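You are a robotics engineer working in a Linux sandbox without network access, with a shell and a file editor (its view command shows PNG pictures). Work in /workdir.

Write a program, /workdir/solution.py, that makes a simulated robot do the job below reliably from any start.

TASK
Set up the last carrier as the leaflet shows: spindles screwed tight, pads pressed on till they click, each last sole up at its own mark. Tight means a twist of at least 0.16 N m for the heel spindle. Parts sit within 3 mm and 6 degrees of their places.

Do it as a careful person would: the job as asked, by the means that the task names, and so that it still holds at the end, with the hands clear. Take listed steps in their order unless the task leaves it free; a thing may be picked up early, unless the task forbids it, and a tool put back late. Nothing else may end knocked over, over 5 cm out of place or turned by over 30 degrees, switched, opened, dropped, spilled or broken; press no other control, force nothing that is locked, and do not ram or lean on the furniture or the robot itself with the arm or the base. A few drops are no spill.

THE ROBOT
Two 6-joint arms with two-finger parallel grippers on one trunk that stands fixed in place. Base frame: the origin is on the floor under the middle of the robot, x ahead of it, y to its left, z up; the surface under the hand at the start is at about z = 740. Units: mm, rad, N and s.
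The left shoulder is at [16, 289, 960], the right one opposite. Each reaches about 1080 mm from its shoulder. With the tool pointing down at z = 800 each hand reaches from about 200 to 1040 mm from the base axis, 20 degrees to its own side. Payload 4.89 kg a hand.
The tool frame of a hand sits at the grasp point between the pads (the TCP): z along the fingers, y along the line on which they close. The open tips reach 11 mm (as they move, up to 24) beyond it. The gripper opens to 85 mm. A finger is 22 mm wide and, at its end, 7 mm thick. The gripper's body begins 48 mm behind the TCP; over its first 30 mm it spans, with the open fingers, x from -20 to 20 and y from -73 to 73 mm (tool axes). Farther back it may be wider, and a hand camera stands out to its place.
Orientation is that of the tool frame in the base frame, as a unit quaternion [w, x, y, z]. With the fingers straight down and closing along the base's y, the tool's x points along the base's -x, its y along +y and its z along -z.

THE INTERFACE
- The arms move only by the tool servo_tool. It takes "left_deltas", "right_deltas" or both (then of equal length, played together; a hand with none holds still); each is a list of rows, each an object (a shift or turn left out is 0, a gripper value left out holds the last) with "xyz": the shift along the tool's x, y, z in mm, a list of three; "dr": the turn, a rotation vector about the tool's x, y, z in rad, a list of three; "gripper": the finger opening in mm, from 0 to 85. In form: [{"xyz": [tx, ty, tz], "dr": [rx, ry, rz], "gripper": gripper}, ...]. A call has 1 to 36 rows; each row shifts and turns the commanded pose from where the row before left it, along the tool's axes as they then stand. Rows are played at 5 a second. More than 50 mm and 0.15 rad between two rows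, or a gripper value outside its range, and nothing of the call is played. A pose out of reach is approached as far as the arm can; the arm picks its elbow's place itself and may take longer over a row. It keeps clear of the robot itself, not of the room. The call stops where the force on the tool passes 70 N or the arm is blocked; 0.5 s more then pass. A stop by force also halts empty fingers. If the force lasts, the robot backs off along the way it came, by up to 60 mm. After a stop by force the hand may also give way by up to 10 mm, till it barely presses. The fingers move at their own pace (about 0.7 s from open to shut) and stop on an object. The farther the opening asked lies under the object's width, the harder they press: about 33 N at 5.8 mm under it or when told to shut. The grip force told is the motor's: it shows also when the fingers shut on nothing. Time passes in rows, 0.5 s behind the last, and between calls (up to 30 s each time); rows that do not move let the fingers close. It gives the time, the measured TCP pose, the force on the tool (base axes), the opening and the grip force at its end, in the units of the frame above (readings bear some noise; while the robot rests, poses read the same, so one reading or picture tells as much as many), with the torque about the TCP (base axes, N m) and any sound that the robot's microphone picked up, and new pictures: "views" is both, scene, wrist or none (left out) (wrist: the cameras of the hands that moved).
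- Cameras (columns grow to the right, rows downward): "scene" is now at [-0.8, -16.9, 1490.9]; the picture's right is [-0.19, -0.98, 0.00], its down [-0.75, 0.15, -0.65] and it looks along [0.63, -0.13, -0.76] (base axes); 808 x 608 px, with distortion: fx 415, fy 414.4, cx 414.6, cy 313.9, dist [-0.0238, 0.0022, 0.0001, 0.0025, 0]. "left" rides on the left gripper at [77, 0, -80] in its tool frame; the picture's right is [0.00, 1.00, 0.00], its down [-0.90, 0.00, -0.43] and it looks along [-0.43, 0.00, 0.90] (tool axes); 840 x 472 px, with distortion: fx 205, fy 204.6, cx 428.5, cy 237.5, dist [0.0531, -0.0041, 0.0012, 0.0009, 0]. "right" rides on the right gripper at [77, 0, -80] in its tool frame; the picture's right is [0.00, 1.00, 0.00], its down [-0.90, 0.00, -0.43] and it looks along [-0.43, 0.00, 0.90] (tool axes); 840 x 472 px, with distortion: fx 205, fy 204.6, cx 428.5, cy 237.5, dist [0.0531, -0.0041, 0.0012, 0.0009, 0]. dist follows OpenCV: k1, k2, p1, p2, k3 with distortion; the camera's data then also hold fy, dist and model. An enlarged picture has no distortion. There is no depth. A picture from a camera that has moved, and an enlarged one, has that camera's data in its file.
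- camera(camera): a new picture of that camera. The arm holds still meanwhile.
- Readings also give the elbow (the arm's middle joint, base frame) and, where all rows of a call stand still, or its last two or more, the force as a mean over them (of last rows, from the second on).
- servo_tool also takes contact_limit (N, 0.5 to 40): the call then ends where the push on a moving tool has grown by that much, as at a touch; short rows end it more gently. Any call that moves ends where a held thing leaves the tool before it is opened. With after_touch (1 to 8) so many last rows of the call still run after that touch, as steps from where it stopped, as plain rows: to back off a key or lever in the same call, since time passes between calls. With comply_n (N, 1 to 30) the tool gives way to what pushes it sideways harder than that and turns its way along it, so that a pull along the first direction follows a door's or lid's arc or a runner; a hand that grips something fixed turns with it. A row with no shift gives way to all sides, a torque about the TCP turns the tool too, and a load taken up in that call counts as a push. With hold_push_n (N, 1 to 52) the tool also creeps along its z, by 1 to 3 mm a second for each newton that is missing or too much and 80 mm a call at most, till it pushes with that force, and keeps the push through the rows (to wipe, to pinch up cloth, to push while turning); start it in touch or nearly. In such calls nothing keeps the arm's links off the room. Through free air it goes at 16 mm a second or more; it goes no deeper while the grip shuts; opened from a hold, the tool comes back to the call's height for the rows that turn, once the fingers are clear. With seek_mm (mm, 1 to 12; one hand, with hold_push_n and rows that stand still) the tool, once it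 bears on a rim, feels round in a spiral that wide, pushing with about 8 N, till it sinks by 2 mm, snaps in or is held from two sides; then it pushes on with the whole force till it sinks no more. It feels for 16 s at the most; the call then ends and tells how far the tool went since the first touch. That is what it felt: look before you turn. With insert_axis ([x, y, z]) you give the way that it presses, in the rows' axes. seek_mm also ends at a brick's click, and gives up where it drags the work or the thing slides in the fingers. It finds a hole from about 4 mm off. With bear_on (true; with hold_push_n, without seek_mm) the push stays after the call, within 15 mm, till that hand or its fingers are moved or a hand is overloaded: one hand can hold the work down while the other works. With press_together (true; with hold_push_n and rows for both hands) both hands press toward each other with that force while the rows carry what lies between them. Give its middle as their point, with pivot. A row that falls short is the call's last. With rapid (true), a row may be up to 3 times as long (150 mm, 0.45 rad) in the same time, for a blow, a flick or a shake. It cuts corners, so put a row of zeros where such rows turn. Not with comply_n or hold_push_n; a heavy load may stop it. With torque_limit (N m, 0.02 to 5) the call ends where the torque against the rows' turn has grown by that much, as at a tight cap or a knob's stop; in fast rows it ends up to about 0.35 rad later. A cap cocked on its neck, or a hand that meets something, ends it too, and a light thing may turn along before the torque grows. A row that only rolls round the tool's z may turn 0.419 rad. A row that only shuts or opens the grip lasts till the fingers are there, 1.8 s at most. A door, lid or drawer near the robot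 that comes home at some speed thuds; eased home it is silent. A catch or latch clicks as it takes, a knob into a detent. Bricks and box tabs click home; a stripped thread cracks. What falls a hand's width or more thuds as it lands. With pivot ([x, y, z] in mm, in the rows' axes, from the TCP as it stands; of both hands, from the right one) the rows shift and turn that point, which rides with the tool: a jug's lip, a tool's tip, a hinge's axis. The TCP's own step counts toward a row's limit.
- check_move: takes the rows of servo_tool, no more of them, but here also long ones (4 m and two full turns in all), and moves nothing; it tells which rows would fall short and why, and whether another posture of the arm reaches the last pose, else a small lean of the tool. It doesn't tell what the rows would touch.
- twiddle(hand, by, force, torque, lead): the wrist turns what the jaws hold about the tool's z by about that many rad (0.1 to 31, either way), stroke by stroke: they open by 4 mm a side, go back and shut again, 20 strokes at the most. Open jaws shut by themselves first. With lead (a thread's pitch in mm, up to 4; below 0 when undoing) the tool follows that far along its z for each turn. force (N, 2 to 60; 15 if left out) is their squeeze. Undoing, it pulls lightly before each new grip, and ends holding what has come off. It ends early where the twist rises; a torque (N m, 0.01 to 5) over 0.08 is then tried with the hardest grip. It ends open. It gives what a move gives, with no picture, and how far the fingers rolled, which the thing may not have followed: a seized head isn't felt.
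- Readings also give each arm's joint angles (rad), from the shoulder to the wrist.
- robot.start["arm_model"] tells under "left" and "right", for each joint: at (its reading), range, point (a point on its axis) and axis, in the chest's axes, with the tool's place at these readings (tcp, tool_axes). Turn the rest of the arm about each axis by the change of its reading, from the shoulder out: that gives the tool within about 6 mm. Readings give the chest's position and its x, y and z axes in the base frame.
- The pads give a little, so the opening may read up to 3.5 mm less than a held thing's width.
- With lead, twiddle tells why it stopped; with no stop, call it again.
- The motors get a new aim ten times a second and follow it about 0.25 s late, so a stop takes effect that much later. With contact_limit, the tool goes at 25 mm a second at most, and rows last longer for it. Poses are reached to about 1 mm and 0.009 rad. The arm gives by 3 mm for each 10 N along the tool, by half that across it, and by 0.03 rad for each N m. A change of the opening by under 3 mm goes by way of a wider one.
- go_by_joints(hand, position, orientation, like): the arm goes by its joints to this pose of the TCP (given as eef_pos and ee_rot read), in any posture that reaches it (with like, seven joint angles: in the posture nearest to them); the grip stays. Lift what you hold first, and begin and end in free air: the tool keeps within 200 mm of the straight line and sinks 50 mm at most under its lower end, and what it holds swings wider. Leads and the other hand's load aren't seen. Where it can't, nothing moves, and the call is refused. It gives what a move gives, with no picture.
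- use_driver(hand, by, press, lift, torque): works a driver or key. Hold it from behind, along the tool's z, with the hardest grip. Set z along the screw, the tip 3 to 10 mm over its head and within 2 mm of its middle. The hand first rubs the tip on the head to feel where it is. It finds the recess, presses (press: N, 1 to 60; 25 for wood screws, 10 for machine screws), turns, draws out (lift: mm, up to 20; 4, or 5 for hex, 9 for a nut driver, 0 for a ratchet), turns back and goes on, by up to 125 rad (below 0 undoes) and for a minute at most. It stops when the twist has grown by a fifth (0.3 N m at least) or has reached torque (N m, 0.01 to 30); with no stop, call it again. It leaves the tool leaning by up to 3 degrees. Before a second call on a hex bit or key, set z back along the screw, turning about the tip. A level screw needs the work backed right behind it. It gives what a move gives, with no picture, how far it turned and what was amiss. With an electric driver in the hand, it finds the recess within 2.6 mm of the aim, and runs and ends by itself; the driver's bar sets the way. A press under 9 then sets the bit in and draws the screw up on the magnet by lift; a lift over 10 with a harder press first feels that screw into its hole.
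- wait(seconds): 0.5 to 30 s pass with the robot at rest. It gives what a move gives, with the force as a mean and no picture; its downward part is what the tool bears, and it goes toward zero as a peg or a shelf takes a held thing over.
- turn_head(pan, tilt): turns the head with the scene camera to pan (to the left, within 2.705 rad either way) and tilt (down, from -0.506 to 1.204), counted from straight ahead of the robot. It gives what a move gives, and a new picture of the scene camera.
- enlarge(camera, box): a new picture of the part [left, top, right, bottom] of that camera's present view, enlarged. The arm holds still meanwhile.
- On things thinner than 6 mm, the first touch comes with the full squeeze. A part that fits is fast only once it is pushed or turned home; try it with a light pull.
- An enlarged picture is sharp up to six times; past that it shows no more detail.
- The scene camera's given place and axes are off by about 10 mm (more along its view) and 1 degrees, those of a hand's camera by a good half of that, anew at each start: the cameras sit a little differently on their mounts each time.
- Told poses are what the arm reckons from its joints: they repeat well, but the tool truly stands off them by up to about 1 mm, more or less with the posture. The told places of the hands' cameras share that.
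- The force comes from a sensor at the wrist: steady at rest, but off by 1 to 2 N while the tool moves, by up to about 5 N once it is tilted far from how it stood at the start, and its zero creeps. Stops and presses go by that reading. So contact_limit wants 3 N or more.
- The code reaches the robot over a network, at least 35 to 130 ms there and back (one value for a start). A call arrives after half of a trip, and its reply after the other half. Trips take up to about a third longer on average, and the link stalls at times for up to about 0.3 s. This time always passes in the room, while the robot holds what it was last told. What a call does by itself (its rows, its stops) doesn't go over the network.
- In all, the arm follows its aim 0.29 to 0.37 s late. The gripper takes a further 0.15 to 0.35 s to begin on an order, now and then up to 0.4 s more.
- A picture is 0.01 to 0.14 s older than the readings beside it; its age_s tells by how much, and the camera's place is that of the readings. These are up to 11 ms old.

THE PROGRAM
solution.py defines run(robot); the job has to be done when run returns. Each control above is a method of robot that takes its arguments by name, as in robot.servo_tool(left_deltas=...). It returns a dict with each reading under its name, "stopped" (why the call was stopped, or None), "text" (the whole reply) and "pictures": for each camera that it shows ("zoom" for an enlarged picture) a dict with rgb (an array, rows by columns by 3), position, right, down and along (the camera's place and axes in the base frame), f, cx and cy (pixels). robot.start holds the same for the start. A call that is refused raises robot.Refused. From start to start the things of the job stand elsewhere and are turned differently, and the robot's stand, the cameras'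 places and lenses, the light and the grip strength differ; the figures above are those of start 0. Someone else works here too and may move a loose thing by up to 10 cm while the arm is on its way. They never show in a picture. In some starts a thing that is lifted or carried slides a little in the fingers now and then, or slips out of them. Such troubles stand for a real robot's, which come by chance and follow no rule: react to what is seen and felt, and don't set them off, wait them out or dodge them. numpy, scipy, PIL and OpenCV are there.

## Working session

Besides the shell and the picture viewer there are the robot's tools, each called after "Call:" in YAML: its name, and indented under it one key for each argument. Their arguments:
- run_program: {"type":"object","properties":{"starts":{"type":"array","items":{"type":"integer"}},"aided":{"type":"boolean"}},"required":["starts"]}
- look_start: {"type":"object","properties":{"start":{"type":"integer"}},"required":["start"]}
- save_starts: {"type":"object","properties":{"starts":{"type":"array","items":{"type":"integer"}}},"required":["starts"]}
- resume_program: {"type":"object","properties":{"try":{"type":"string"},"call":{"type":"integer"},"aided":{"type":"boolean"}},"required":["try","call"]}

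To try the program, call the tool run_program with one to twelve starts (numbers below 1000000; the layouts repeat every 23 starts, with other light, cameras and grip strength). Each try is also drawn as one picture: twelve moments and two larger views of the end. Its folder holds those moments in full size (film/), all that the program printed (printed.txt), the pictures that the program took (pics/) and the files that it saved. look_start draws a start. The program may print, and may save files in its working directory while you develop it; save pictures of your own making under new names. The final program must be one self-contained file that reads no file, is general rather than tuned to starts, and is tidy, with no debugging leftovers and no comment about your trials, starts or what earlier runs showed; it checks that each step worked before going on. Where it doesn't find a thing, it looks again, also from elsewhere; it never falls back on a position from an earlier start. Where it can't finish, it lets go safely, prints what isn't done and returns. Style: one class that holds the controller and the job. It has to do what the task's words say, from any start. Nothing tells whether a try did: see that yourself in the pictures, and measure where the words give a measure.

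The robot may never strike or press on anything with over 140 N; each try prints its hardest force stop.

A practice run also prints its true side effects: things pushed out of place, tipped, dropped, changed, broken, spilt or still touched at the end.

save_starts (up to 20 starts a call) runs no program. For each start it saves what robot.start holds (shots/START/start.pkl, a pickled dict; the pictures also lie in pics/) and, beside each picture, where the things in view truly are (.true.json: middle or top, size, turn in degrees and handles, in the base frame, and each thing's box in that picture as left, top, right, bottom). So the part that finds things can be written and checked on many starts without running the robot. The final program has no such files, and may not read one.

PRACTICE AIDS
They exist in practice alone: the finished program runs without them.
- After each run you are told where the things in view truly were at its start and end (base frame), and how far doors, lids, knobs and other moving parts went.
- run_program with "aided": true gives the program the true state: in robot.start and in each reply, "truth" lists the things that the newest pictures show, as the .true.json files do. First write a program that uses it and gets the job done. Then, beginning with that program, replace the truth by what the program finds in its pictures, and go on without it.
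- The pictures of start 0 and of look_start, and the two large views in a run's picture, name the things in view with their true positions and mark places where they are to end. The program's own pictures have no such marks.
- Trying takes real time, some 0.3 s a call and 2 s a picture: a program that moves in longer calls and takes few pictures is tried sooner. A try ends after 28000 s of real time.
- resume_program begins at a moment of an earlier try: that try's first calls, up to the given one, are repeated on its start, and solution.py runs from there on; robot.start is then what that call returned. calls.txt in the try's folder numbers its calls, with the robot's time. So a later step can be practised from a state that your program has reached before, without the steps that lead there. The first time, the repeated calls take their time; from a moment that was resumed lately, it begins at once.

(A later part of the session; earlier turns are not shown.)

```bash
cd /workdir && cat src/p2_vision.py src/p3_fit.py src/p4_survey.py
```

```text
    # ---------------------------------------------------------------- pictures

    @staticmethod
    def told_pose(picture):
        u, _, v = np.linalg.svd(np.array([picture['right'], picture['down'], picture['along']]).T)
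        return pose(u @ v, picture['position'])

    def camera_pose(self, camera):
        if camera == 'scene':
            return inv(self.frame[camera]) @ self.told_pose(self.lenses[camera]) @ self.mount_error[camera]
        return self.tcp(camera) @ self.mount[camera] @ self.mount_error[camera]

    def look(self, camera, point=None, span=None):
        """An enlarged picture that spans so many mm around the point, or the whole view."""
        lens = self.lenses[camera]
        size = np.array(lens['rgb'].shape[1::-1], float)
        middle, half = size / 2, size / 2 - 1
        if point is not None:
            local = apply(inv(self.camera_pose(camera)), point)
            local[2] = max(local[2], 0.4 * np.linalg.norm(local))
            flat = local[:2] / local[2]
            bulge = 1 + lens['dist'][0] * (flat @ flat) + lens['dist'][1] * (flat @ flat) ** 2
            half = half * np.clip(lens['f'] * span / local[2] / size[0], 1 / 6, 1)
            middle = np.clip(lens['f'] * flat * bulge + [lens['cx'], lens['cy']], half, size - half)
        box = [int(round(edge)) for edge in np.r_[middle - half, middle + half]]
        picture = self.call('enlarge', camera=camera, box=box)['pictures']['zoom']
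        view = Record(camera=camera, told=self.told_pose(picture), f=picture['f'], raw=picture['rgb'],
                      centre=np.array([picture['cx'], picture['cy']]),
                      hands={hand: (self.frame[hand] @ self.tcp(hand), self.opening(hand)) for hand in HANDS})
        return self.develop(view)

    def develop(self, view):
        """Gives a view its pose and its colours by the camera's present calibration."""
        view.pose = inv(self.frame[view.camera]) @ view.told @ self.mount_error[view.camera]
        view.screens = [(inv(view.pose) @ inv(self.frame[view.camera]) @ T, hand_boxes(opening))
                        for T, opening in view.hands.values()]
        view.rgb = cv2.GaussianBlur(view.raw.astype(np.float32), (0, 0), 0.7) * self.gains[view.camera]
        return view

    # ---------------------------------------------------------------- the plate

    @staticmethod
    def dark_spots(view, low, high, step):
        """Round dark spots of about a hole's size on the plate's level."""
        ground = grid(low, high, step)
        grey = sample(view.rgb.max(2), project(view, ground))
        unseen = cv2.dilate(np.isnan(grey).astype(np.uint8), np.ones((5, 5))) > 0
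        grey = np.nan_to_num(grey)
        around = cv2.morphologyEx(grey, cv2.MORPH_CLOSE, np.ones((int(20 / step) | 1,) * 2, np.uint8))
        spots = []
        for blob in blobs(grey < 0.72 * around, 35 / step ** 2):
            x, y, w, h = blob.box
            if max(w, h) * step < 19 and blob.area > 0.6 * w * h and not unseen[y:y + h, x:x + w].any():
                spots.append([*(low[:2] + blob.centre * step), 0])
        return np.array(spots).reshape(-1, 3)

    def find_holes(self, view):
        """Matches the plate's pattern of holes; gives the plate's pose and (hole, pixel) pairs."""
        height, width = view.rgb.shape[:2]
        seen = on_plane(view, grid((0, 0), (width, height), 20)[..., :2].reshape(-1, 2), 0)
        low, high = (np.clip(end, view.pose[:3, 3] - 1200, view.pose[:3, 3] + 1200)
                     for end in (seen.min(0), seen.max(0)))
        spots = self.dark_spots(view, low, high, 1.)
        found, pattern = spots @ [1, 1j, 0], HOLES @ [1, 1j, 0]
        marks = (np.array(COLUMNS)[:, None] + [-21, 0, 21] + 1j * (MARK_ROW + np.array([0, 11.5, 0]))).ravel()
        best = None
        for (a, b), first in itertools.product(itertools.permutations(found, 2), (0, 1, 2, 4, 5, 6)):
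            factor = (b - a) / (pattern[first + 1] - pattern[first])
            if not 0.85 < abs(factor) < 1.15:
                continue
            gaps = np.abs((a + factor * (pattern - pattern[first]))[:, None] - found)
            hits = np.flatnonzero(gaps.min(1) < 7)
            if len(hits) < 5:
                continue
            nearest = gaps.argmin(1)[hits]
            factor, origin = np.polyfit(pattern[hits], found[nearest], 1)
            at = origin + factor * np.r_[marks, SLOT @ [1, 1j, 0] + np.array([-8, 0, 8])]
            colour = sample(view.rgb, project(view, np.c_[at.real, at.imag, 0 * at.real])[None])[0]
            bright = colour.max(1) + 1
            vivid = np.ptp(colour[:-3], axis=1) > 0.35 * bright[:-3]
            if vivid.sum() < 4 or np.median(bright[-3:]) > 0.55 * np.median(bright[:-3][vivid]):
                continue
            score = len(hits) + vivid.sum() / 2 - np.abs(origin + factor * pattern[hits] - found[nearest]).mean()
            if best is None or score > best.score:
                eye = view.pose[:3, 3]
                centre = eye + ([origin.real, origin.imag, 0] - eye) / abs(factor)
                best = Record(score=score, plate=pose(rot(np.angle(factor) * UP), centre),
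                              pairs=list(zip(HOLES[hits], project(view, spots[nearest]))))
        return best

    def plate_views(self):
        """Views in which to look for the plate, the cheapest first."""
        pan, tilt = self.state['head pan, tilt']
        for hand in HANDS:
            self.move(hand, shifted(self.tcp(hand), max(10, 360 - self.tcp(hand)[2, 3]) * UP))
            self.park(hand)
        for turn in (0, 0.5, -0.5, 1.1, -1.1):
            if turn:
                self.lenses['scene'] = self.call('turn_head', pan=pan + turn, tilt=tilt)['pictures']['scene']
            eye = self.camera_pose('scene')
            yield self.look('scene', apply(eye, 1000 * UP), 1300)
            if not turn:
                yield from (self.look(hand) for hand in HANDS)

    def find_plate(self):
        match = next(filter(None, map(self.find_holes, self.plate_views())), None)
        if match is None:
            raise RuntimeError('the carrier plate was not found')
        self.frame = {name: frame @ match.plate for name, frame in self.frame.items()}
        self.plate = np.eye(4)

    def calibrate(self, hand):
        """Fits this hand's camera mount and its arm's reckoning of the plate to views of the holes."""
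        self.park(OTHER[hand])
        toward = -self.root(hand) * [1, 1, 0]
        distance, ahead = np.linalg.norm(toward), heading(toward)
        spot = -unit(toward) * max(40, distance - 780)
        sights, views = [], []
        for height, yaw, lean in ((230, 1.3, 0), (230, 0, 0.4), (230, -1.3, 0), (230, -2.6, -0.3),
                                  (300, -0.7, 0), (300, 0, 0), (300, 0.7, -0.2), (280, 2.4, 0.2)):
            T = downward(spot + height * UP, ahead + yaw, lean)
            if len(views) == 4 or not self.reachable(hand, T):
                continue
            self.travel(hand, T)
            view = self.look(hand, 10 * EY, 800)
            match = self.find_holes(view)
            if match and np.linalg.norm(match.plate[:2, 3]) < 50:
                views.append(view)
                sights += [(view, hole, pixel) for hole, pixel in match.pairs]
        if len(views) < 3:
            raise RuntimeError(f'the {hand} camera does not see the plate')

        def plate_of(x):
            return pose(rot(x[9] * UP), x[6:9])

        def misfit(x):
            errors = [project(Record(pose=view.pose @ twist(x), f=view.f, centre=view.centre),
                              apply(plate_of(x), hole)) - pixel for view, hole, pixel in sights]
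            height = self.frame[hand][2, 3] + x[8] - PLATE_LEVEL
            return np.r_[np.ravel(errors), x[:3] / 30, x[3:6] * 15, height / 3]

        x = least_squares(misfit, np.zeros(10), loss='soft_l1', f_scale=0.5).x
        if np.percentile(np.abs(misfit(x)), 85) > 1:
            raise RuntimeError(f'the {hand} views of the plate do not agree')
        self.frame[hand] = self.frame[hand] @ plate_of(x)
        self.mount_error[hand] = twist(x)
        self.balance(hand, views)
        self.park(hand)
        return [self.develop(view) for view in views]

    def balance(self, camera, views):
        """Takes the camera's colour cast from the bare metal of the plate."""
        metal = grid((-190, -35), (190, 60), 10)
        colours = np.concatenate([sample(view.raw.astype(np.float32), project(self.develop(view), metal))
                                  for view in views]).reshape(-1, 3)
        colours = colours[(colours.max(1) < 245) & (colours.min(1) > 50)]
        if len(colours) > 50:
            self.gains[camera] = np.median(colours.mean(1, keepdims=True) / colours, 0).astype(np.float32)


    # ---------------------------------------------------------------- matching parts to pictures

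    @staticmethod
    def in_sight(view, points):
        """Which points lie within the view and behind neither hand."""
        pixels, local = project(view, points), apply(inv(view.pose), points)
        free = (local[:, 2] > 20) & (pixels > 3).all(1) & (pixels < np.array(view.rgb.shape[1::-1]) - 4).all(1)
        for tool, boxes in view.screens:
            start, eye = apply(inv(tool), local)[:, None, None], inv(tool)[:3, 3]
            shares = (boxes[:8] + [[-0.5], [0.5]] - start) / (eye - start + 1e-9)
            free &= ~(shares.min(2).max(2).clip(0) < shares.max(2).min(2).clip(None, 1)).any(1)
        return free

    def contour(self, part, T, view):
        """The part's edges as the view shows them: points, directions across them and lengths."""
        edges = part.bare if T[2, 2] < 0.9 else part.edges
        ray = apply(inv(T), view.pose[:3, 3]) - edges.at
        one, two = ((ray * normal).sum(1) > 0 for normal in (edges.one, edges.two))
        keep = (one != two) | (one & edges.sharp & (part.kind != 'last'))
        ray = ray[keep] / np.linalg.norm(ray[keep], axis=1, keepdims=True)
        outward, run = (edges.one + edges.two)[keep], edges.run[keep]
        across = np.where(edges.sharp[keep, None], np.cross(run, ray), np.cross(np.cross(ray, outward), ray))
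        across *= np.sign((across * outward).sum(1, keepdims=True))
        across /= np.linalg.norm(across, axis=1, keepdims=True) + 1e-9
        return Record(at=apply(T, edges.at[keep]), across=across @ T[:3, :3].T, outer=(one != two)[keep],
                      length=np.abs((run * np.cross(across, ray)).sum(1)))

    def contrast(self, part, edge, inner, outer):
        """How much the colours on the two sides of each edge point look like the part's edge."""
        step = np.linalg.norm(inner - outer, axis=-1) / (np.linalg.norm(inner + outer, axis=-1) / 2 + 30)
        if part.kind in ('pad', 'last'):
            within, beyond = tint(inner, part.colour), tint(outer, part.colour)
            step *= np.where(edge.outer[:, None], (within - beyond).clip(0), within * beyond)
        return np.nan_to_num(step)

    def fit(self, part, views, slack, reach=6., axes=None):
        """Draws the part onto its edges in the views and gives the share of them that is seen.

        slack tells how far it may shift along and turn about the axes, reach how far to search.
        """
        pivot = pose(p=apply(part.pose, part.middle)) if axes is None else axes
        start, x, stiffness = inv(pivot) @ part.pose, np.zeros(6), np.diag(1 / np.square(slack))
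        for span in np.geomspace(reach, 1.2, 9):
            normal, pull, seen, total = stiffness.copy(), -stiffness @ x, 0., 1e-6
            for view in views:
                edge = self.contour(part, part.pose, view)
                length = edge.length * self.in_sight(view, edge.at)
                pixel = np.linalg.norm(pivot[:3, 3] - view.pose[:3, 3]) / view.f
                offsets, gap = np.linspace(-1, 1, 25) * (span + pixel), max(0.6, 1.3 * pixel, span / 6)
                sides = [sample(view.rgb, project(view, edge.at[:, None] + (offsets + side)[:, None]
                                                  * edge.across[:, None])) for side in (-gap, gap)]
                strength = self.contrast(part, edge, *sides)
                peak = (strength * np.exp(-0.5 * (offsets / offsets[-1]) ** 2)).argmax(1)
                top = strength[np.arange(len(peak)), peak]
                ridge = (strength - 0.7 * top[:, None]).clip(1e-9) * (np.abs(offsets - offsets[peak, None]) <= gap)
                miss = (ridge * offsets).sum(1) / ridge.sum(1)
                found = length * np.minimum(top / 0.1, 1) ** 2 * (peak % 24 > 0)
                weight = found / (1 + (2.5 * miss / offsets[-1]) ** 2) ** 2 / (0.3 + pixel) ** 2 / 5
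                across = edge.across @ pivot[:3, :3]
                slopes = np.c_[across, np.cross(apply(inv(pivot), edge.at) - x[:3], across)]
                normal += slopes.T @ (slopes * weight[:, None])
                pull += slopes.T @ (weight * miss)
                seen += found[np.abs(miss) < 0.5 + pixel].sum()
                total += max(length.sum(), 0.4 * edge.length.sum())
            x += np.linalg.solve(normal, pull)
            part.pose = pivot @ twist(x) @ start
        return seen / total

    def has_colour(self, part, view):
        if not part.colour:
            return True
        hull = cv2.convexHull(project(view, apply(part.pose, part.edges.at)).astype(np.int32))
        inside = cv2.fillConvexPoly(np.zeros(view.rgb.shape[:2], np.uint8), hull, 1) > 0
        return inside.any() and tint(view.rgb[inside], part.colour).mean() > part.share

    def scan(self, part, view, rests, step):
        """Poses, the likeliest first, at which the view may show the part in one of its ways of resting."""
        hits, tile = [], 20 * step
        shifts = grid((-tile / 2,) * 2, (tile / 2 - step,) * 2, step).reshape(-1, 3)
        near = cv2.blur(tint(view.rgb, part.colour), (25, 25)) if part.colour else None
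        for spot in grid(*TABLE_TOP + tile / 2, tile).reshape(-1, 3):
            around = spot + shifts + apply(rests[0], part.middle)[2] * UP
            visible = self.in_sight(view, around)
            if part.colour:
                visible &= sample(near, project(view, around)[None])[0] > part.share / 3
            for rest in rests if visible.any() else ():
                T = shifted(rest, spot - apply(rest, part.middle) * [1, 1, 0])
                edge = self.contour(part, T, view)
                points = edge.at[:, None] + shifts[visible]
                length = edge.length * self.in_sight(view, edge.at + shifts[visible].mean(0))

                def score(direction):
                    sides = (sample(view.rgb, project(view, points + side * direction[:, None]))
                             for side in (-0.8 * step, 0.8 * step))
                    return length @ np.minimum(self.contrast(part, edge, *sides) / 0.2, 1) / edge.length.sum()

                scores = score(edge.across) - score(np.cross(edge.across, unit(view.pose[:3, 3] - T[:3, 3])))
                hits += [(scores[i], shifted(T, shifts[visible][i])) for i in np.flatnonzero(scores > 0.2)]
        return [T for _, T in sorted(hits, key=lambda hit: -hit[0])]

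    @staticmethod
    def ink(views, points):
        """How much of its outline's rectangle the letter in a patch of points fills; an R beats an L."""
        shares = []
        for view in views:
            grey = sample(view.rgb.max(2), project(view, points))
            if np.isnan(grey).any():
                continue
            for blob in blobs(grey < np.percentile(grey, (2, 70)).mean(), 60):
                x, y, w, h = blob.box
                sides = cv2.minAreaRect(np.argwhere(blob.labels == blob.index).astype(np.float32))[1]
                if (min(x, y) > 0 and x + w < grey.shape[1] and y + h < grey.shape[0]
                        and 21 < max(sides) < 55 and min(sides) > 0.42 * max(sides)):
                    shares.append(blob.area / (sides[0] + 1) / (sides[1] + 1))
                    break
        return np.median(shares) if shares else None

    # ---------------------------------------------------------------- finding the parts

    def view_from_above(self, point, distance, span, turn=0.):
        """Takes a free hand's camera over the point, the picture's long side at that turn."""
        options = []
        for hand, lean, yaw in itertools.product(HANDS, LEANS[::2] + LEANS[3::4], AROUND[::2]):
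            T = downward([0, 0, 0], yaw, lean)
            T = shifted(T, point - apply(T @ self.mount[hand], np.array([0, -0.33, 0.94]) * distance))
            if self.load[hand] is None and self.headroom(T, hand_boxes(85)) > 120:
                cost = abs(lean) + 0.4 * abs(np.cos(yaw - turn)) + 0.15 * self.parked(hand) + self.strain(hand, T)
                options.append((cost, hand, T))
        cost, hand, T = cheapest(options)
        if cost == np.inf:
            raise RuntimeError('no camera gets over that place')
        self.park(OTHER[hand])
        self.travel(hand, T, grip=85)
        return self.look(hand, point, span)

    def bench_views(self):
        """Views that cover the bench, then further ones from other places."""
        for spots, turn in ((((-345, -50), (-120, -140), (120, -140), (345, -50)), 0),
                            (((-380, 20), (-300, -150), (0, -60), (300, -150), (380, 20)), 0.8),
                            (((-420, -80), (-170, 40), (0, -180), (170, 40), (420, -80)), -0.8),
                            (((-380, 150), (-120, 120), (120, 120), (380, 150)), 0)):
            yield [self.view_from_above(np.array([x, y, 0.]), 390, 660, turn) for x, y in spots]

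    def grounded(self, part, view):
        """The part's pose, moved along the line of sight till it rests on the plate, the mat or the table."""
        middle = apply(part.pose, part.middle)
        ray = middle - view.pose[:3, 3]
        floor = self.floor(middle) if outside(middle, *MAT_EDGES) > 12 else max(self.floor(middle), MAT)
        height = LYING_HEIGHT if part.kind == 'last' else middle[2] - skin(part, part.pose)[:, 2].min()
        return shifted(part.pose, ray / ray[2] * (floor + height - middle[2]))

    def settle(self, part, views, reach=4.):
        """Fits a part that rests on the bench, starting from its present pose."""
        if part.kind == 'last':
            part.pose = self.grounded(part, views[-1])
            return self.fit(part, views, [15, 15, 0.3, 0.01, 0.01, 0.2], 4 * reach)
        if abs(part.pose[2, 2]) < 0.6:
            part.pose = self.grounded(part, views[-1])
            free = [5, 0.1, 0.1] if len(views) > 1 else [0.05, 0.001, 0.001]
            return self.fit(part, views, [5, 5, *free, 0.15], reach)
        if part.kind != 'pad':
            return self.fit(part, views, [5, 5, 0.05, 0.001, 0.001, 0.1 if part.kind == 'tag' else 0.001], reach)
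        part.pose = pose(p=apply(part.pose, part.middle) - part.middle)
        spot, best = apply(self.grounded(part, views[-1]), part.middle), None
        for lean in [np.zeros(3)] + [0.5 * level(angle) for angle in AROUND[::4]]:
            leaning = lean.any()
            part.pose = pose(rot(lean), spot - 3 * leaning * UP) @ pose(p=-part.middle)
            slack = [5, 5, 0.3, 0.15, 0.15, 0.001] if leaning else [5, 5, 0.05, 0.001, 0.001, 0.001]
            quality = self.fit(part, views, slack, reach) - 0.06 * leaning
            if best is None or quality > best[0]:
                best = quality, part.pose
            if best[0] > 0.9:
                break
        part.pose = best[1]
        if self.shows_hole(part, views[-1]):
            part.pose = part.pose @ pose(rot(np.pi * EX), 2 * part.middle)
            self.fit(part, views, [2, 2, 0.05, 0.001, 0.001, 0.001], 2)
        return best[0]

    @staticmethod
    def shows_hole(pad, view):
        """Whether the upper face of the pad has the hole in it that belongs underneath."""
        rings = lathe([(2.5, pad.profile[-1][1]), (9, pad.profile[-1][1])])
        inner, outer = sample(view.rgb[..., 0], project(view, apply(pad.pose, rings[[0, -1]])))
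        return np.percentile(inner, 40) < 0.7 * np.percentile(outer, 30)

    def explained(self, part, view):
        """Whether a known part covers the middle of this one in the view."""
        middle = apply(part.pose, part.middle)
        near = 7 * view.f / np.linalg.norm(middle - view.pose[:3, 3])
        return any(np.linalg.norm(project(view, apply(other.pose, other.edges.at)) - project(view, middle),
                                  axis=1).min() < near for other in self.resting(part))

    def rests(self, part, fallen):
        """The ways in which a part may stand or lie."""
        if part.kind == 'last':
            return [lying((0, 0), yaw, side) for yaw in AROUND for side in (1, -1)]
        if fallen:
            height = MAT + part.width / 2
            return [pose(rot(yaw * UP) @ rot(np.pi / 2 * EX), height * UP) for yaw in AROUND]
        turns = AROUND[:12] - np.pi / 2 if part.kind == 'tag' else [0.]
        return [pose(rot(yaw * UP), part.stored * UP) for yaw in turns]

    def sightings(self, model, view, fallen):
        """Likely (quality, part, view) of parts like the model that the view shows and that are not yet known."""
        tried = []
        for T in self.scan(model, view, self.rests(model, fallen), 8. if model.kind == 'last' else 2.):
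            part = moved(model, T)
            middle = apply(T, part.middle)
            if len(tried) < 12 and all(np.linalg.norm(middle - other) > part.middle[2] + 8 for other in tried):
                tried.append(middle)
                if not self.explained(part, view):
                    yield self.settle(part, [view]), part, view

    def discover(self, views, fallen=False):
        """Finds lost parts in the views, the clearest first; tells whether none is left."""
        for kind, colour in (('last', 'yellow'), ('last', 'blue'), ('pad', 'red'), ('tag', 'orange'),
                             ('spindle', 'yellow'), ('post', None)):
            lost = [part for part in self.parts if part.lost and (part.kind, part.colour) == (kind, colour)]
            seen = [sighting for view in views if lost for sighting in self.sightings(lost[0], view, fallen)]
            for quality, part, view in sorted(seen, key=lambda sighting: -sighting[0]):
                if (lost and quality > (0.6 if colour else 0.72)
                        and self.has_colour(part, view) and not self.explained(part, view)):
                    vars(lost.pop(0)).update(pose=part.pose, lost=False)
        return not any(part.lost for part in self.parts)

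    def read_feet(self, views):
        """Reads which last is for which foot and which mark names which; tells whether all was legible."""
        lasts = [part for part in self.parts if part.kind == 'last']
        flank = grid((-60, 0), (-15, 48), 0.5)[..., [0, 2, 1]]
        letters = [self.ink(views, apply(last.pose, flank + 18 * np.sign(last.pose[2, 1]) * EY)) for last in lasts]
        marks = []
        for x in COLUMNS:
            label = grid((x - 22, MARK_ROW - 11), (x + 22, MARK_ROW + 11), 2)
            colours = np.concatenate([sample(view.rgb, project(view, label)) for view in views])
            marks.append(Record(colour=max(LAST_SCALE, key=lambda colour: tint(colours, colour).sum()), column=x,
                                ink=self.ink(views, grid((x + 1, MARK_ROW - 12), (x + 23, MARK_ROW + 12), 0.5))))
        if None in letters + [mark.ink for mark in marks]:
            return False
        for last, letter in zip(lasts, letters):
            last.ink = letter
        for colour, things in itertools.product(LAST_SCALE, (lasts, marks)):
            pair = sorted((thing for thing in things if thing.colour == colour), key=lambda thing: thing.ink)
            if len(pair) != 2:
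                return False
            pair[0].foot, pair[1].foot = 'LR'
        for last in lasts:
            vars(last).update(vars(new_part('last', last.pose, last.colour, last.foot)))
            self.settle(last, views, 1.5)
            last.column = next(mark.column for mark in marks if (mark.colour, mark.foot) == (last.colour, last.foot))
        return True

    def survey(self, views):
        """Finds all parts, and notes the racks that they stand in."""
        for fresh in self.bench_views():
            views = views + fresh
            if self.discover(fresh) and self.read_feet(views):
                break
        else:
            raise RuntimeError('not all parts and marks were made out')
        for kind in ('spindle', 'post'):
            feet = [part.pose[:3, 3] * [1, 1, 0] for part in self.parts if part.kind == kind]
            a, b = max(itertools.combinations(feet, 2), key=lambda ends: np.linalg.norm(ends[1] - ends[0]))
            rack = block(np.linalg.norm(b - a) / 2 + 20, 18, MAT, RACK_TOP)
            self.fixtures.append(apply(pose(rot(heading(b - a) * UP), (a + b) / 2), rack))
        self.fixtures += [apply(part.pose, block(28, 12, MAT - HOLDER_TOP, 0))
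                          for part in self.parts if part.kind == 'tag']

    def review(self, view):
        """Takes those loose parts for lost that the view should show and does not."""
        for part in self.resting():
            twin_lost = any(other.lost and (other.kind, other.colour) == ('last', part.colour) for other in self.parts)
            if (not part.placed and not twin_lost and self.in_sight(view, skin(part, part.pose)).mean() > 0.9
                    and not self.explained(part, view) and self.settle(moved(part, part.pose), [view]) < 0.35):
                part.lost = True

    def search(self, part):
        """Looks for a part that is no longer where it was, near that place first."""
        part.lost, part.placed = True, False
        spot = np.r_[np.clip(part.pose[:2, 3], BENCH[0] + 100, BENCH[1] - 100), 0]
        near = ([self.view_from_above(spot, 330, 600, turn)] for turn in (0, 1.2))
        for views in itertools.chain(near, self.bench_views()):
            self.review(views[0])
            if self.discover(views) or self.discover(views, fallen=True):
                return
        if part.lost:
            raise RuntimeError(f'a {part.kind} was not found again')

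    def follow_plate(self):
        """Looks whether the plate still lies where it did, and shifts all that is on it if not."""
        view = self.view_from_above(self.plate[:3, 3], 420, 760)
        plate, slack = new_part('plate', self.plate), [8, 8, 0.01, 0.001, 0.001, 0.05]
        quality = self.fit(plate, [view], slack, 8)
        if quality < 0.5:
            turns = [self.plate @ pose(rot(turn * UP)) for turn in np.linspace(-0.4, 0.4, 17)]
            for T in self.scan(plate, view, turns, 6.)[:6]:
                other = moved(plate, T)
                quality, plate = max((quality, plate), (self.fit(other, [view], slack, 10), other),
                                     key=lambda fit: fit[0])
        shift = plate.pose @ inv(self.plate)
        if quality > 0.5 and np.linalg.norm(apply(shift @ self.plate, HOLES) - apply(self.plate, HOLES), axis=1).max() > 3:
            self.plate = plate.pose
            for part in self.parts:
                if part.placed:
                    part.pose = shift @ part.pose
```

```bash
cd /workdir && cat src/p5_parts.py
```

```text
    # ---------------------------------------------------------------- picking and setting small parts

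    def crowding(self, hand, poses, opening, points):
        """A cost for little room around the hand at these poses; infinite where it or the arm would touch."""
        room = self.clearance(poses, hand_boxes(opening), points)
        return np.inf if room < 1.5 or self.arm_room(hand, poses[:1], points) < 0 else 0.04 * max(0, 9 - room)

    def holds(self, hand, part):
        """The ways to grip a small part where it is, as (cost, tool pose), the best first."""
        height, ahead = part.pinch
        pinch, axis = apply(part.pose, height * UP), part.pose[:3, 0 if part.kind == 'tag' else 2]
        points, options = self.obstacles(part), []
        for lean, yaw in itertools.product(LEANS, heading(axis) + AROUND):
            T = downward(pinch, yaw, lean) @ pose(p=-ahead * UP)
            askew = abs(T[:3, 1] @ axis)
            if askew > 0.14:
                continue
            floor = min(self.headroom(T, hand_boxes(width)) for width in (part.width, part.opening))
            corner = np.array([11 * np.clip(lean / 0.4, -1, 1), 0, finger_reach(part.width) - ahead])
            share = max(0, 2.5 - floor) / -(T[2, :3] @ corner)
            T = T @ pose(p=-share * corner)
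            cost = abs(lean) + 2 * askew + self.strain(hand, T, shifted(T, (part.stub[1] + 25) * UP))
            if share < 0.75 and cost < np.inf:
                cost += self.crowding(hand, [shifted(T, rise * UP) for rise in (0, 20, 40, 60)], part.opening, points)
                options.append((cost, T))
        return sorted((option for option in options if option[0] < np.inf), key=lambda option: option[0])

    def setting(self, hand, part, in_hand, seat):
        """The best (cost, pose of the part) for setting a part that is held like this on its seat."""
        points, best = self.obstacles(part), (np.inf, None)
        for spin in [0.] if part.kind in ('tag', 'last') else AROUND:
            goal = seat @ pose(rot(spin * UP))
            T = goal @ inv(in_hand)
            if tilt(T) > 1.1 or self.headroom(T, hand_boxes(part.width)) < 0.5:
                continue
            cost = tilt(T) + self.strain(hand, T, shifted(T, (part.depth + 20) * UP))
            if cost < best[0]:
                cost += self.crowding(hand, [shifted(T, rise * UP) for rise in (0, 20, 40)], part.opening, points)
            if cost < best[0] and part.kind == 'spindle':
                cost += 0.3 * max(0, 5.4 - self.stroke(hand, shifted(T, part.depth * UP), seat, 1, points))
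            if cost < best[0]:
                best = cost, goal
        return best

    def plan(self, part, seat):
        """The (cost, hand, tool pose) of the best grip with which the part gets to its seat."""
        best = (np.inf, None, None)
        for hand in HANDS:
            tried = set()
            for cost, T in self.holds(hand, part):
                cost, in_hand = cost + 0.2 * self.parked(hand), inv(T) @ part.pose
                angle = round(20 * np.arctan2(in_hand[0, 2], -in_hand[2, 2]))
                if angle not in tried and cost < best[0]:
                    tried.add(angle)
                    best = cheapest([best, (cost + self.setting(hand, part, in_hand, seat)[0], hand, T)])
        return best

    def plan_turn(self, part, seat):
        """A way to lay a fallen or overturned part on its side so that it can be brought to its seat."""
        points, options = self.obstacles(part), []
        spots = grid((-390, -165), (390, 75), 30).reshape(-1, 3)
        spots = spots[np.abs(outside(apply(inv(self.plate), spots), -PLATE_HALF, PLATE_HALF)) > 40]
        room = KDTree(points[points[:, 2] > 1, :2]).query(spots[:, :2])[0].clip(0, 90)
        spots = spots[np.argsort(np.linalg.norm(spots, axis=1) / 20 - room)[:5]]
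        spots[:, 2] = self.floor(spots) + part.width / 2
        for hand in HANDS:
            grips = [(cost, T, inv(T) @ part.pose) for cost, T in self.holds(hand, part)]
            for cost, T, in_hand in [grip for grip in grips if abs(grip[2][0, 2]) > 0.6][:2]:
                lean = -np.arctan(in_hand[2, 2] / in_hand[0, 2])
                for spot, yaw in itertools.product(spots, AROUND[::2]):
                    B = downward(spot, yaw, lean) @ pose(p=-apply(in_hand, part.pinch[0] * UP))
                    if self.headroom(B, hand_boxes(part.width)) > 1:
                        options.append((cost + self.strain(hand, B, shifted(B, 50 * UP)), hand, T, B, B @ in_hand))
        for cost, hand, T, B, place in sorted(options, key=lambda option: option[0]):
            if (cost < np.inf and self.crowding(hand, [B, shifted(B, 30 * UP)], part.opening, points) < np.inf
                    and self.plan(moved(part, place), seat)[0] < np.inf):
                return Record(giver=hand, grip=T, place=B)
        return None

    def hover(self, hand, T, rise, grip=None):
        """Takes the hand over the pose T, with the other arm out of the way."""
        self.park(OTHER[hand])
        over = self.raised(hand, T, T[2, 3] + rise)
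        if over is None:
            raise RuntimeError(f'the {hand} arm cannot get over its goal')
        self.travel(hand, over, grip)

    def view_of(self, hand, part):
        return self.look(hand, apply(part.pose, part.middle), 2.2 * np.ptp(part.rings, axis=(0, 1)).max() + 80)

    def approach(self, hand, part, T):
        """Looks at a part from over the grip T and gives the grip as corrected; None if the part lies otherwise."""
        before, views = part.pose, []
        rise = max(75 if part.kind == 'last' else 60, 120 - T[2, 3])
        fallen = part.kind != 'last' and abs(before[2, 2]) < 0.6
        for aside in (70, 0) if fallen else (0,):
            self.hover(hand, shifted(T, aside * T[:3, 1]), rise, part.opening)
            views.append(self.view_of(hand, part))
        if self.settle(part, views) < 0.55 or not self.has_colour(part, views[-1]):
            part.pose = before
            self.search(part)
            return None
        shift = apply(part.pose, part.middle) - apply(before, part.middle)
        if np.linalg.norm(shift) > 10 or part.pose[:3, 2] @ before[:3, 2] < 0.98:
            return None
        T = shifted(T, shift) if part.kind == 'pad' or fallen else part.pose @ inv(before) @ T
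        self.move(hand, shifted(T, 55 * UP), shifted(T, 48 * UP), step=15)
        return T

    def pick(self, hand, part, T):
        """Grips a part with the tool at about T and lifts it; tells whether it did."""
        T = self.approach(hand, part, T)
        if T is None:
            return False
        if self.feel(hand, T, 7):
            self.rise(hand, 60)
            self.search(part)
            return False
        self.move(hand, T)
        part.in_hand = inv(self.tcp(hand)) @ part.pose
        if self.take(hand, part):
            return True
        self.fingers(hand, part.opening)
        self.rise(hand, 60)
        return False

    def take(self, hand, part):
        """Shuts the fingers on the part and lifts it out; tells whether it came along."""
        if not self.gripping(part, self.fingers(hand, max(0, part.width - 12))):
            return False
        part.source = part.pose
        self.load[hand] = part
        if part.kind != 'last':
            middle = apply(part.in_hand, part.pinch[0] * UP)
            axis = part.in_hand[:3, 1 if part.kind == 'tag' else 2]
            square = np.cross(axis, EY) * np.sign(axis[1]) if part.kind == 'tag' else axis[1] * np.cross(EY, axis)
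            part.in_hand = pose(rot(square), middle * [1, 0, 1]) @ pose(p=-middle) @ part.in_hand
        self.rise(hand, 50 if part.kind == 'last' else part.stub[1] + 25, step=8)
        return True

    @staticmethod
    def gripping(part, opening):
        low, high = (44, 74) if part.kind == 'last' else (max(part.width - 4, 2), part.width + 3)
        return low < opening < high

    def sight_load(self, hand, views, slack, slides=((0, 0),), reach=4., way=None):
        """The best (quality, pose in the tool) of the held part, fitted from these slides (along the way, turn)."""
        part, tool = self.load[hand], self.tcp(hand)
        forward = unit(np.cross(tool[:3, 1], UP if way is None else -way))
        axes = pose(np.array([forward, tool[:3, 1], np.cross(forward, tool[:3, 1])]).T, apply(tool, 12 * UP))
        fits = []
        for drop, turn in slides:
            part.pose = axes @ twist([0, 0, -drop, 0, turn, 0]) @ inv(axes) @ tool @ part.in_hand
            fits.append((self.fit(part, views, slack, reach, axes), inv(tool) @ part.pose))
        return max(fits, key=lambda fit: fit[0])

    def require_hold(self, hand):
        if not self.gripping(self.load[hand], self.opening(hand)):
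            raise RuntimeError(f'the {self.load[hand].kind} slipped out of the fingers')

    def check_hold(self, hand, view):
        """Makes sure that the hand still holds its part, and allows for a slide; tells whether it slid."""
        part = self.load[hand]
        self.require_hold(hand)
        if part.kind == 'tag':
            return False
        quality, _ = self.sight_load(hand, [view], [0.3, 1, 1.5, 0.002, 0.02, 0.002], reach=3.)
        if quality > 0.8:
            return False
        turns = (0,) if part.kind == 'pad' else (0, -0.2, 0.2)
        better, in_hand = self.sight_load(hand, [view], [0.3, 1, 3, 0.03, 0.1 if turns[-1] else 0.002, 0.002],
                                          itertools.product(range(0, 46, 5), turns))
        if better < quality + 0.12 or np.linalg.norm(skin(part, in_hand) - skin(part, part.in_hand), axis=1).max() < 4:
            return False
        part.in_hand = in_hand
        return True

    def line_up(self, hand, target, seat):
        """Brings the held part just over its seat on the target; gives the tool's pose with the part seated."""
        part = self.load[hand]
        for _ in range(4):
            cost, goal = self.setting(hand, part, part.in_hand, target.pose @ seat)
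            if cost == np.inf:
                raise RuntimeError(f'the {part.kind} cannot be set in as it is held')
            T = goal @ inv(part.in_hand)
            back = -50 * np.clip(0.4 + T[2, 0], 0, 1) * level(heading(T[:3, 0])) * (part.kind != 'last')
            hovers = [shifted(T, (part.depth + rise) * UP + share * back)
                      for rise in (40, 20) for share in (1, 0.5, 0)]
            self.travel(hand, max(hovers, key=lambda hover: self.reachable(hand, hover)))
            view = self.look(hand, (goal[:3, 3] + 2 * apply(self.tcp(hand), 5 * UP)) / 3,
                             500 if part.kind == 'last' else 250)
            if self.check_hold(hand, view):
                continue
            expected = target.pose
            if part.kind not in ('tag', 'last') and self.fit(target, [view], UPRIGHT, 4) < 0.5:
                target.pose = expected
                if not self.troubles:
                    raise RuntimeError(f'the {target.kind} is not seen in its place')
            T = shifted(T, (target.pose - expected)[:3, 3])
            self.move(hand, shifted(T, (self.tcp(hand) - T)[2, 3] * UP), step=20)
            if not self.feel(hand, shifted(T, (part.depth + 7) * UP), 6):
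                return T
            drop = (self.tcp(hand) - T)[2, 3] - part.depth - 1
            part.in_hand = inv(T) @ shifted(T @ part.in_hand, -drop * UP)
            self.rise(hand, 30)
        raise RuntimeError(f'the {part.kind} does not stay put in the fingers')

    @staticmethod
    def likeliest(T, misses):
        """The pose near T at which an opening most likely is, given the places where it was missed."""
        spots = grid((-6, -6), (6, 6), 0.25).reshape(-1, 3)
        odds = np.exp(-np.linalg.norm(spots, axis=1) / 1.3)
        for miss in misses:
            odds *= 1 - 0.95 * np.exp(-(np.linalg.norm((T[:3, 3] + spots - miss)[:, :2], axis=1) / 1.1) ** 3)
        return shifted(T, spots[odds.argmax()])

    def seek(self, hand, force, width):
        down = (-UP @ self.tcp(hand)[:3, :3]).tolist()
        self.servo(hand, [STILL] * 3, hold_push_n=force, seek_mm=width, insert_axis=down)

    def insert(self, hand, T, force, enough):
        """Lowers the held part till it is in by enough mm, feeling round where it stands on the rim."""
        part, misses = self.load[hand], []

        def height():
            return self.tcp(hand)[2, 3] - T[2, 3]

        while len(misses) < 30:
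            spot = self.likeliest(T, misses)
            over = shifted(spot, (height() + 4 if misses else part.depth + 5) * UP)
            self.move(hand, shifted(self.tcp(hand), (over - self.tcp(hand))[2, 3] * UP), over, step=4)
            self.feel(hand, shifted(spot, -3 * UP), force, step=2)
            if height() > part.depth - enough and part.kind != 'pad' and len(misses) % 8 == 0:
                self.seek(hand, 10, 6)
            self.require_hold(hand)
            if height() < part.depth - enough:
                return
            misses.append(self.tcp(hand)[:3, 3])
        raise RuntimeError(f'the {part.kind} does not go in')

    def press(self, hand, T, force):
        """Pushes straight down, to a little under the height of T at the most."""
        self.feel(hand, shifted(self.tcp(hand), ((T - self.tcp(hand))[2, 3] - force / 3 - 2) * UP), force, step=2)

    def let_go(self, hand, opening=None):
        part = self.load[hand]
        part.pose, self.load[hand] = self.tcp(hand) @ part.in_hand, None
        self.fingers(hand, opening or part.opening)

    def confirm(self, hand, part, seat):
        """Backs away from a part that was set, and looks whether it sits on its seat."""
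        self.rise(hand, 65)
        part.pose = seat
        if part.kind == 'tag':
            views = (downward(seat[:3, 3] + 130 * UP, side * np.pi / 2, lean) for lean in LEANS for side in (1, -1))
            self.travel(hand, min(views, key=lambda T: T[2, 2] + self.strain(hand, T)))
        quality = self.fit(part, [self.view_of(hand, part)], [2, 2, 0.05, 0.001, 0.001, 0.01], 3)
        if quality < 0.55 or np.linalg.norm((part.pose - seat)[:3, 3]) > 3:
            part.pose = seat
            raise RuntimeError(f'the {part.kind} is not seen on its seat')
        part.placed = True

    def fetch(self, kind, seat):
        """Picks up the free part of that kind that suits the seat best, unless one is in hand."""
        for _ in range(6):
            for hand, part in self.load.items():
                if part is not None:
                    return hand, part
            free = [part for part in self.resting() if part.kind == kind and not part.placed]
            cost, hand, T, part = min(((*self.plan(part, seat), part) for part in free),
                                      key=lambda option: option[0], default=(np.inf,) * 4)
            if cost == np.inf:
                break
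            self.pick(hand, part, T)
        raise RuntimeError(f'no {kind} can be brought there')

    # ---------------------------------------------------------------- spindles

    def stroke(self, hand, T, seat, sense, points):
        """How far the tool can go round the seat's axis from T, clockwise for sense 1."""
        boxes = hand_boxes(KINDS['spindle'].opening)
        for angle in np.arange(0, 6.2, 0.15):
            turned = seat @ pose(rot(-sense * (angle + 0.15) * UP)) @ inv(seat) @ T
            if not self.reachable(hand, turned, margin=0.04) or self.clearance([turned], boxes, points) < 3:
                return angle
        return angle

    def turning_rows(self, hand, seat, angle, feed):
        """Rows that take the tool clockwise round the seat's axis and down by feed mm a turn."""
        T = self.tcp(hand)
        upright = T[2, 2] < -0.9995
        count = int(np.ceil(abs(angle) / (0.41 if upright else 0.14)))
        step = angle / count
        if upright:
            return [{'dr': [0, 0, step], 'xyz': [0, 0, feed * step / 2 / np.pi]}] * count
        screw = pose(rot(-step * UP), -feed * step / 2 / np.pi * UP)
        return self.rows((T, seat @ screw @ inv(seat) @ T), 50, 0.15) * count

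    def lifting_force(self, hand):
        return self.call('servo_tool', **{hand + '_deltas': [STILL] * 3})[hand + '_contact_force'][2]

    def engage(self, hand, T):
        """Starts the held spindle's thread, which shows in that it then resists a light pull."""
        part = self.load[hand]
        points, misses = self.obstacles(), []
        while len(misses) < 12:
            spot = self.likeliest(T, misses)
            self.move(hand, shifted(spot, (part.depth + 4) * UP), step=4)
            free = self.lifting_force(hand)
            if not self.feel(hand, shifted(spot, 4 * UP), 4, step=1.5):
                raise RuntimeError('the spindle does not meet the plate')
            seat = pose(p=apply(self.tcp(hand) @ part.in_hand, [0, 0, 0]) * [1, 1, 0])
            angle = self.stroke(hand, self.tcp(hand), seat, 1, points)
            press = {'xyz': (-1.2 * UP @ self.tcp(hand)[:3, :3]).tolist()}
            self.servo(hand, [press] + self.turning_rows(hand, seat, angle, 0.8 * PITCH))
            low = self.tcp(hand)
            self.servo(hand, [{'xyz': (1.2 * UP @ low[:3, :3]).tolist()}] * 3)
            if self.lifting_force(hand) < free - 3:
                self.servo(hand, [{'xyz': (-2.4 * UP @ low[:3, :3]).tolist()}, STILL])
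                return
            misses += [spot[:3, 3]] * 2
            self.move(hand, shifted(low, 6 * UP))
            self.servo(hand, self.turning_rows(hand, seat, -angle, 0) + [STILL])
        raise RuntimeError('the thread does not catch')

    def screw_home(self, hand, part, seat):
        """Runs a started spindle down, stroke by stroke, and tightens it."""
        points, (height, ahead) = self.obstacles(part), part.pinch
        options = []
        for lean, yaw in itertools.product(LEANS[:7], AROUND):
            T = downward(apply(part.pose, height * UP) * UP + seat[:3, 3], yaw, lean) @ pose(p=-ahead * UP)
            if self.reachable(hand, T, shifted(T, 10 * UP), margin=0.04) and not (options and options[-1][0] > 5.5):
                options.append((self.stroke(hand, T, seat, 1, points) - abs(lean), T))
                options.sort(key=lambda option: option[0])
        if not options or options[-1][0] < 1:
            raise RuntimeError('no room to turn the spindle')
        start = options[-1][1]
        angle, top = self.stroke(hand, start, seat, 1, points), start[2, 3]
        if abs(start[2, 2] - self.tcp(hand)[2, 2]) > 0.002 or start[2, 2] > -0.9995:
            self.rise(hand, 25)
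            self.travel(hand, shifted(start, 10 * UP))
        else:
            self.wind_back(hand, seat, start)
        self.move(hand, start, step=5)
        for _ in range(int(55 / angle) + 1):
            self.fingers(hand, part.width - 3.5)
            tight = self.servo(hand, self.turning_rows(hand, seat, angle, PITCH), torque_limit=0.1)['stopped']
            sunk = top - self.tcp(hand)[2, 3]
            self.fingers(hand, part.width + 9)
            start = shifted(start, (max(top - sunk, top - part.depth) - start[2, 3]) * UP)
            self.wind_back(hand, seat, start)
            self.move(hand, start, step=5)
            if (tight and sunk > 5 or sunk > part.depth - 1.5) and self.tighten(hand, part, seat):
                return
        raise RuntimeError('the spindle does not get tight')

    def wind_back(self, hand, seat, start):
        angle = (heading(start[:3, 1]) - heading(self.tcp(hand)[:3, 1]) + 0.2) % (2 * np.pi) - 0.2
        if angle > 0.05:
            self.servo(hand, self.turning_rows(hand, seat, -angle, 0))

    def tighten(self, hand, part, seat):
        """Twists with the hardest grip, step by step; tells whether the twist came up."""
        zero = np.mean([self.servo(hand, [STILL])[hand + '_moment'][2] for _ in range(3)])
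        start = self.tcp(hand)
        self.fingers(hand, part.width - 12)
        twists = [0.]
        while len(twists) < 22 and np.mean(twists[-2:]) < 0.27:
            rows = self.turning_rows(hand, seat, 0.02 if max(twists) > 0.1 else 0.04, PITCH)
            twists.append(self.servo(hand, rows + [STILL])[hand + '_moment'][2] - zero)
            if len(twists) > 8 and max(twists) < 0.1:
                break
        self.fingers(hand, part.width + 9)
        if np.mean(sorted(twists)[-3:]) > 0.21 or np.mean(twists[-2:]) >= 0.27:
            return True
        self.move(hand, start)
        return False

    def set_spindle(self, column):
        hole = new_part('hole', self.plate @ pose(p=[column, SPINDLE_ROW, 0]))
        hand, part = self.fetch('spindle', hole.pose)
        self.engage(hand, self.line_up(hand, hole, np.eye(4)))
        self.let_go(hand)
        seat = pose(p=(hole.pose[:3, 3] + part.pose[:3, 3]) * [0.5, 0.5, 0])
        self.screw_home(hand, part, seat)
        self.confirm(hand, part, seat)

    # ---------------------------------------------------------------- posts, pads and the tag

    def set_post(self, column):
        hole = new_part('hole', self.plate @ pose(p=[column, POST_ROW, 0]))
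        hand, part = self.fetch('post', hole.pose)
        self.insert(hand, self.line_up(hand, hole, np.eye(4)), 9, 5)
        self.let_go(hand)
        self.confirm(hand, part, hole.pose)

    def standing(self, kind, x, y):
        for part in self.parts:
            if part.kind == kind and part.placed and np.linalg.norm((inv(self.plate) @ part.pose)[:2, 3] - [x, y]) < 20:
                return part
        raise RuntimeError(f'its {kind} is missing')

    def set_pad(self, column):
        post = self.standing('post', column, POST_ROW)
        shoulder = post.profile[1][1]
        hand, part = self.fetch('pad', shifted(post.pose, shoulder * UP))
        T = self.line_up(hand, post, pose(p=shoulder * UP))
        self.sounds = ''
        self.insert(hand, T, 10, 3)
        if not self.clicked():
            self.press(hand, T, 16)
        self.let_go(hand)
        part.pose = shifted(post.pose, shoulder * UP)
        top = apply(part.pose, part.profile[-1][1] * UP)
        if not self.clicked() and not self.press_on(hand, top, (22, 35), lambda _: self.clicked()):
            raise RuntimeError('the pad did not click')
        self.confirm(hand, part, part.pose)

    def clicked(self):
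        return 'click' in self.sounds or 'snap' in self.sounds

    def press_on(self, hand, point, forces, done):
        """Presses on a point with the tips of the shut fingers, harder each time, till done(tips' height)."""
        T = self.tcp(hand)
        tips = apply(T, corners(hand_boxes(0)[[0, 4]]))
        lowest = tips[tips[:, 2] < tips[:, 2].min() + 1.5].mean(0)
        T = shifted(T, point - lowest)
        self.rise(hand, max(0, T[2, 3] + 28 - self.tcp(hand)[2, 3]))
        self.move(hand, shifted(T, 28 * UP), grip=0)
        self.move(hand, shifted(T, 20 * UP))
        for force in forces:
            self.feel(hand, shifted(T, -20 * UP), force, step=2)
            if done((self.tcp(hand) - T)[2, 3]):
                break
        else:
            force = None
        self.move(hand, shifted(T, 20 * UP))
        self.fingers(hand, 60)
        return force is not None

    def set_tag(self):
        slot = new_part('slot', self.plate @ pose(p=SLOT))
        hand, part = self.fetch('tag', shifted(slot.pose, SLOT_TOP * UP))
        T = self.line_up(hand, slot, pose(p=[0, SLOT_RIM, SLOT_TOP]))
        if self.feel(hand, shifted(T, (part.depth - 4) * UP), 4, step=2):
            T = shifted(T, ((self.tcp(hand) - T)[2, 3] - part.depth) * UP)
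        self.insert(hand, shifted(T, -SLOT_RIM * slot.pose[:3, 1]), 6, 5)
        self.let_go(hand)
        self.confirm(hand, part, shifted(slot.pose, SLOT_TOP * UP))
```

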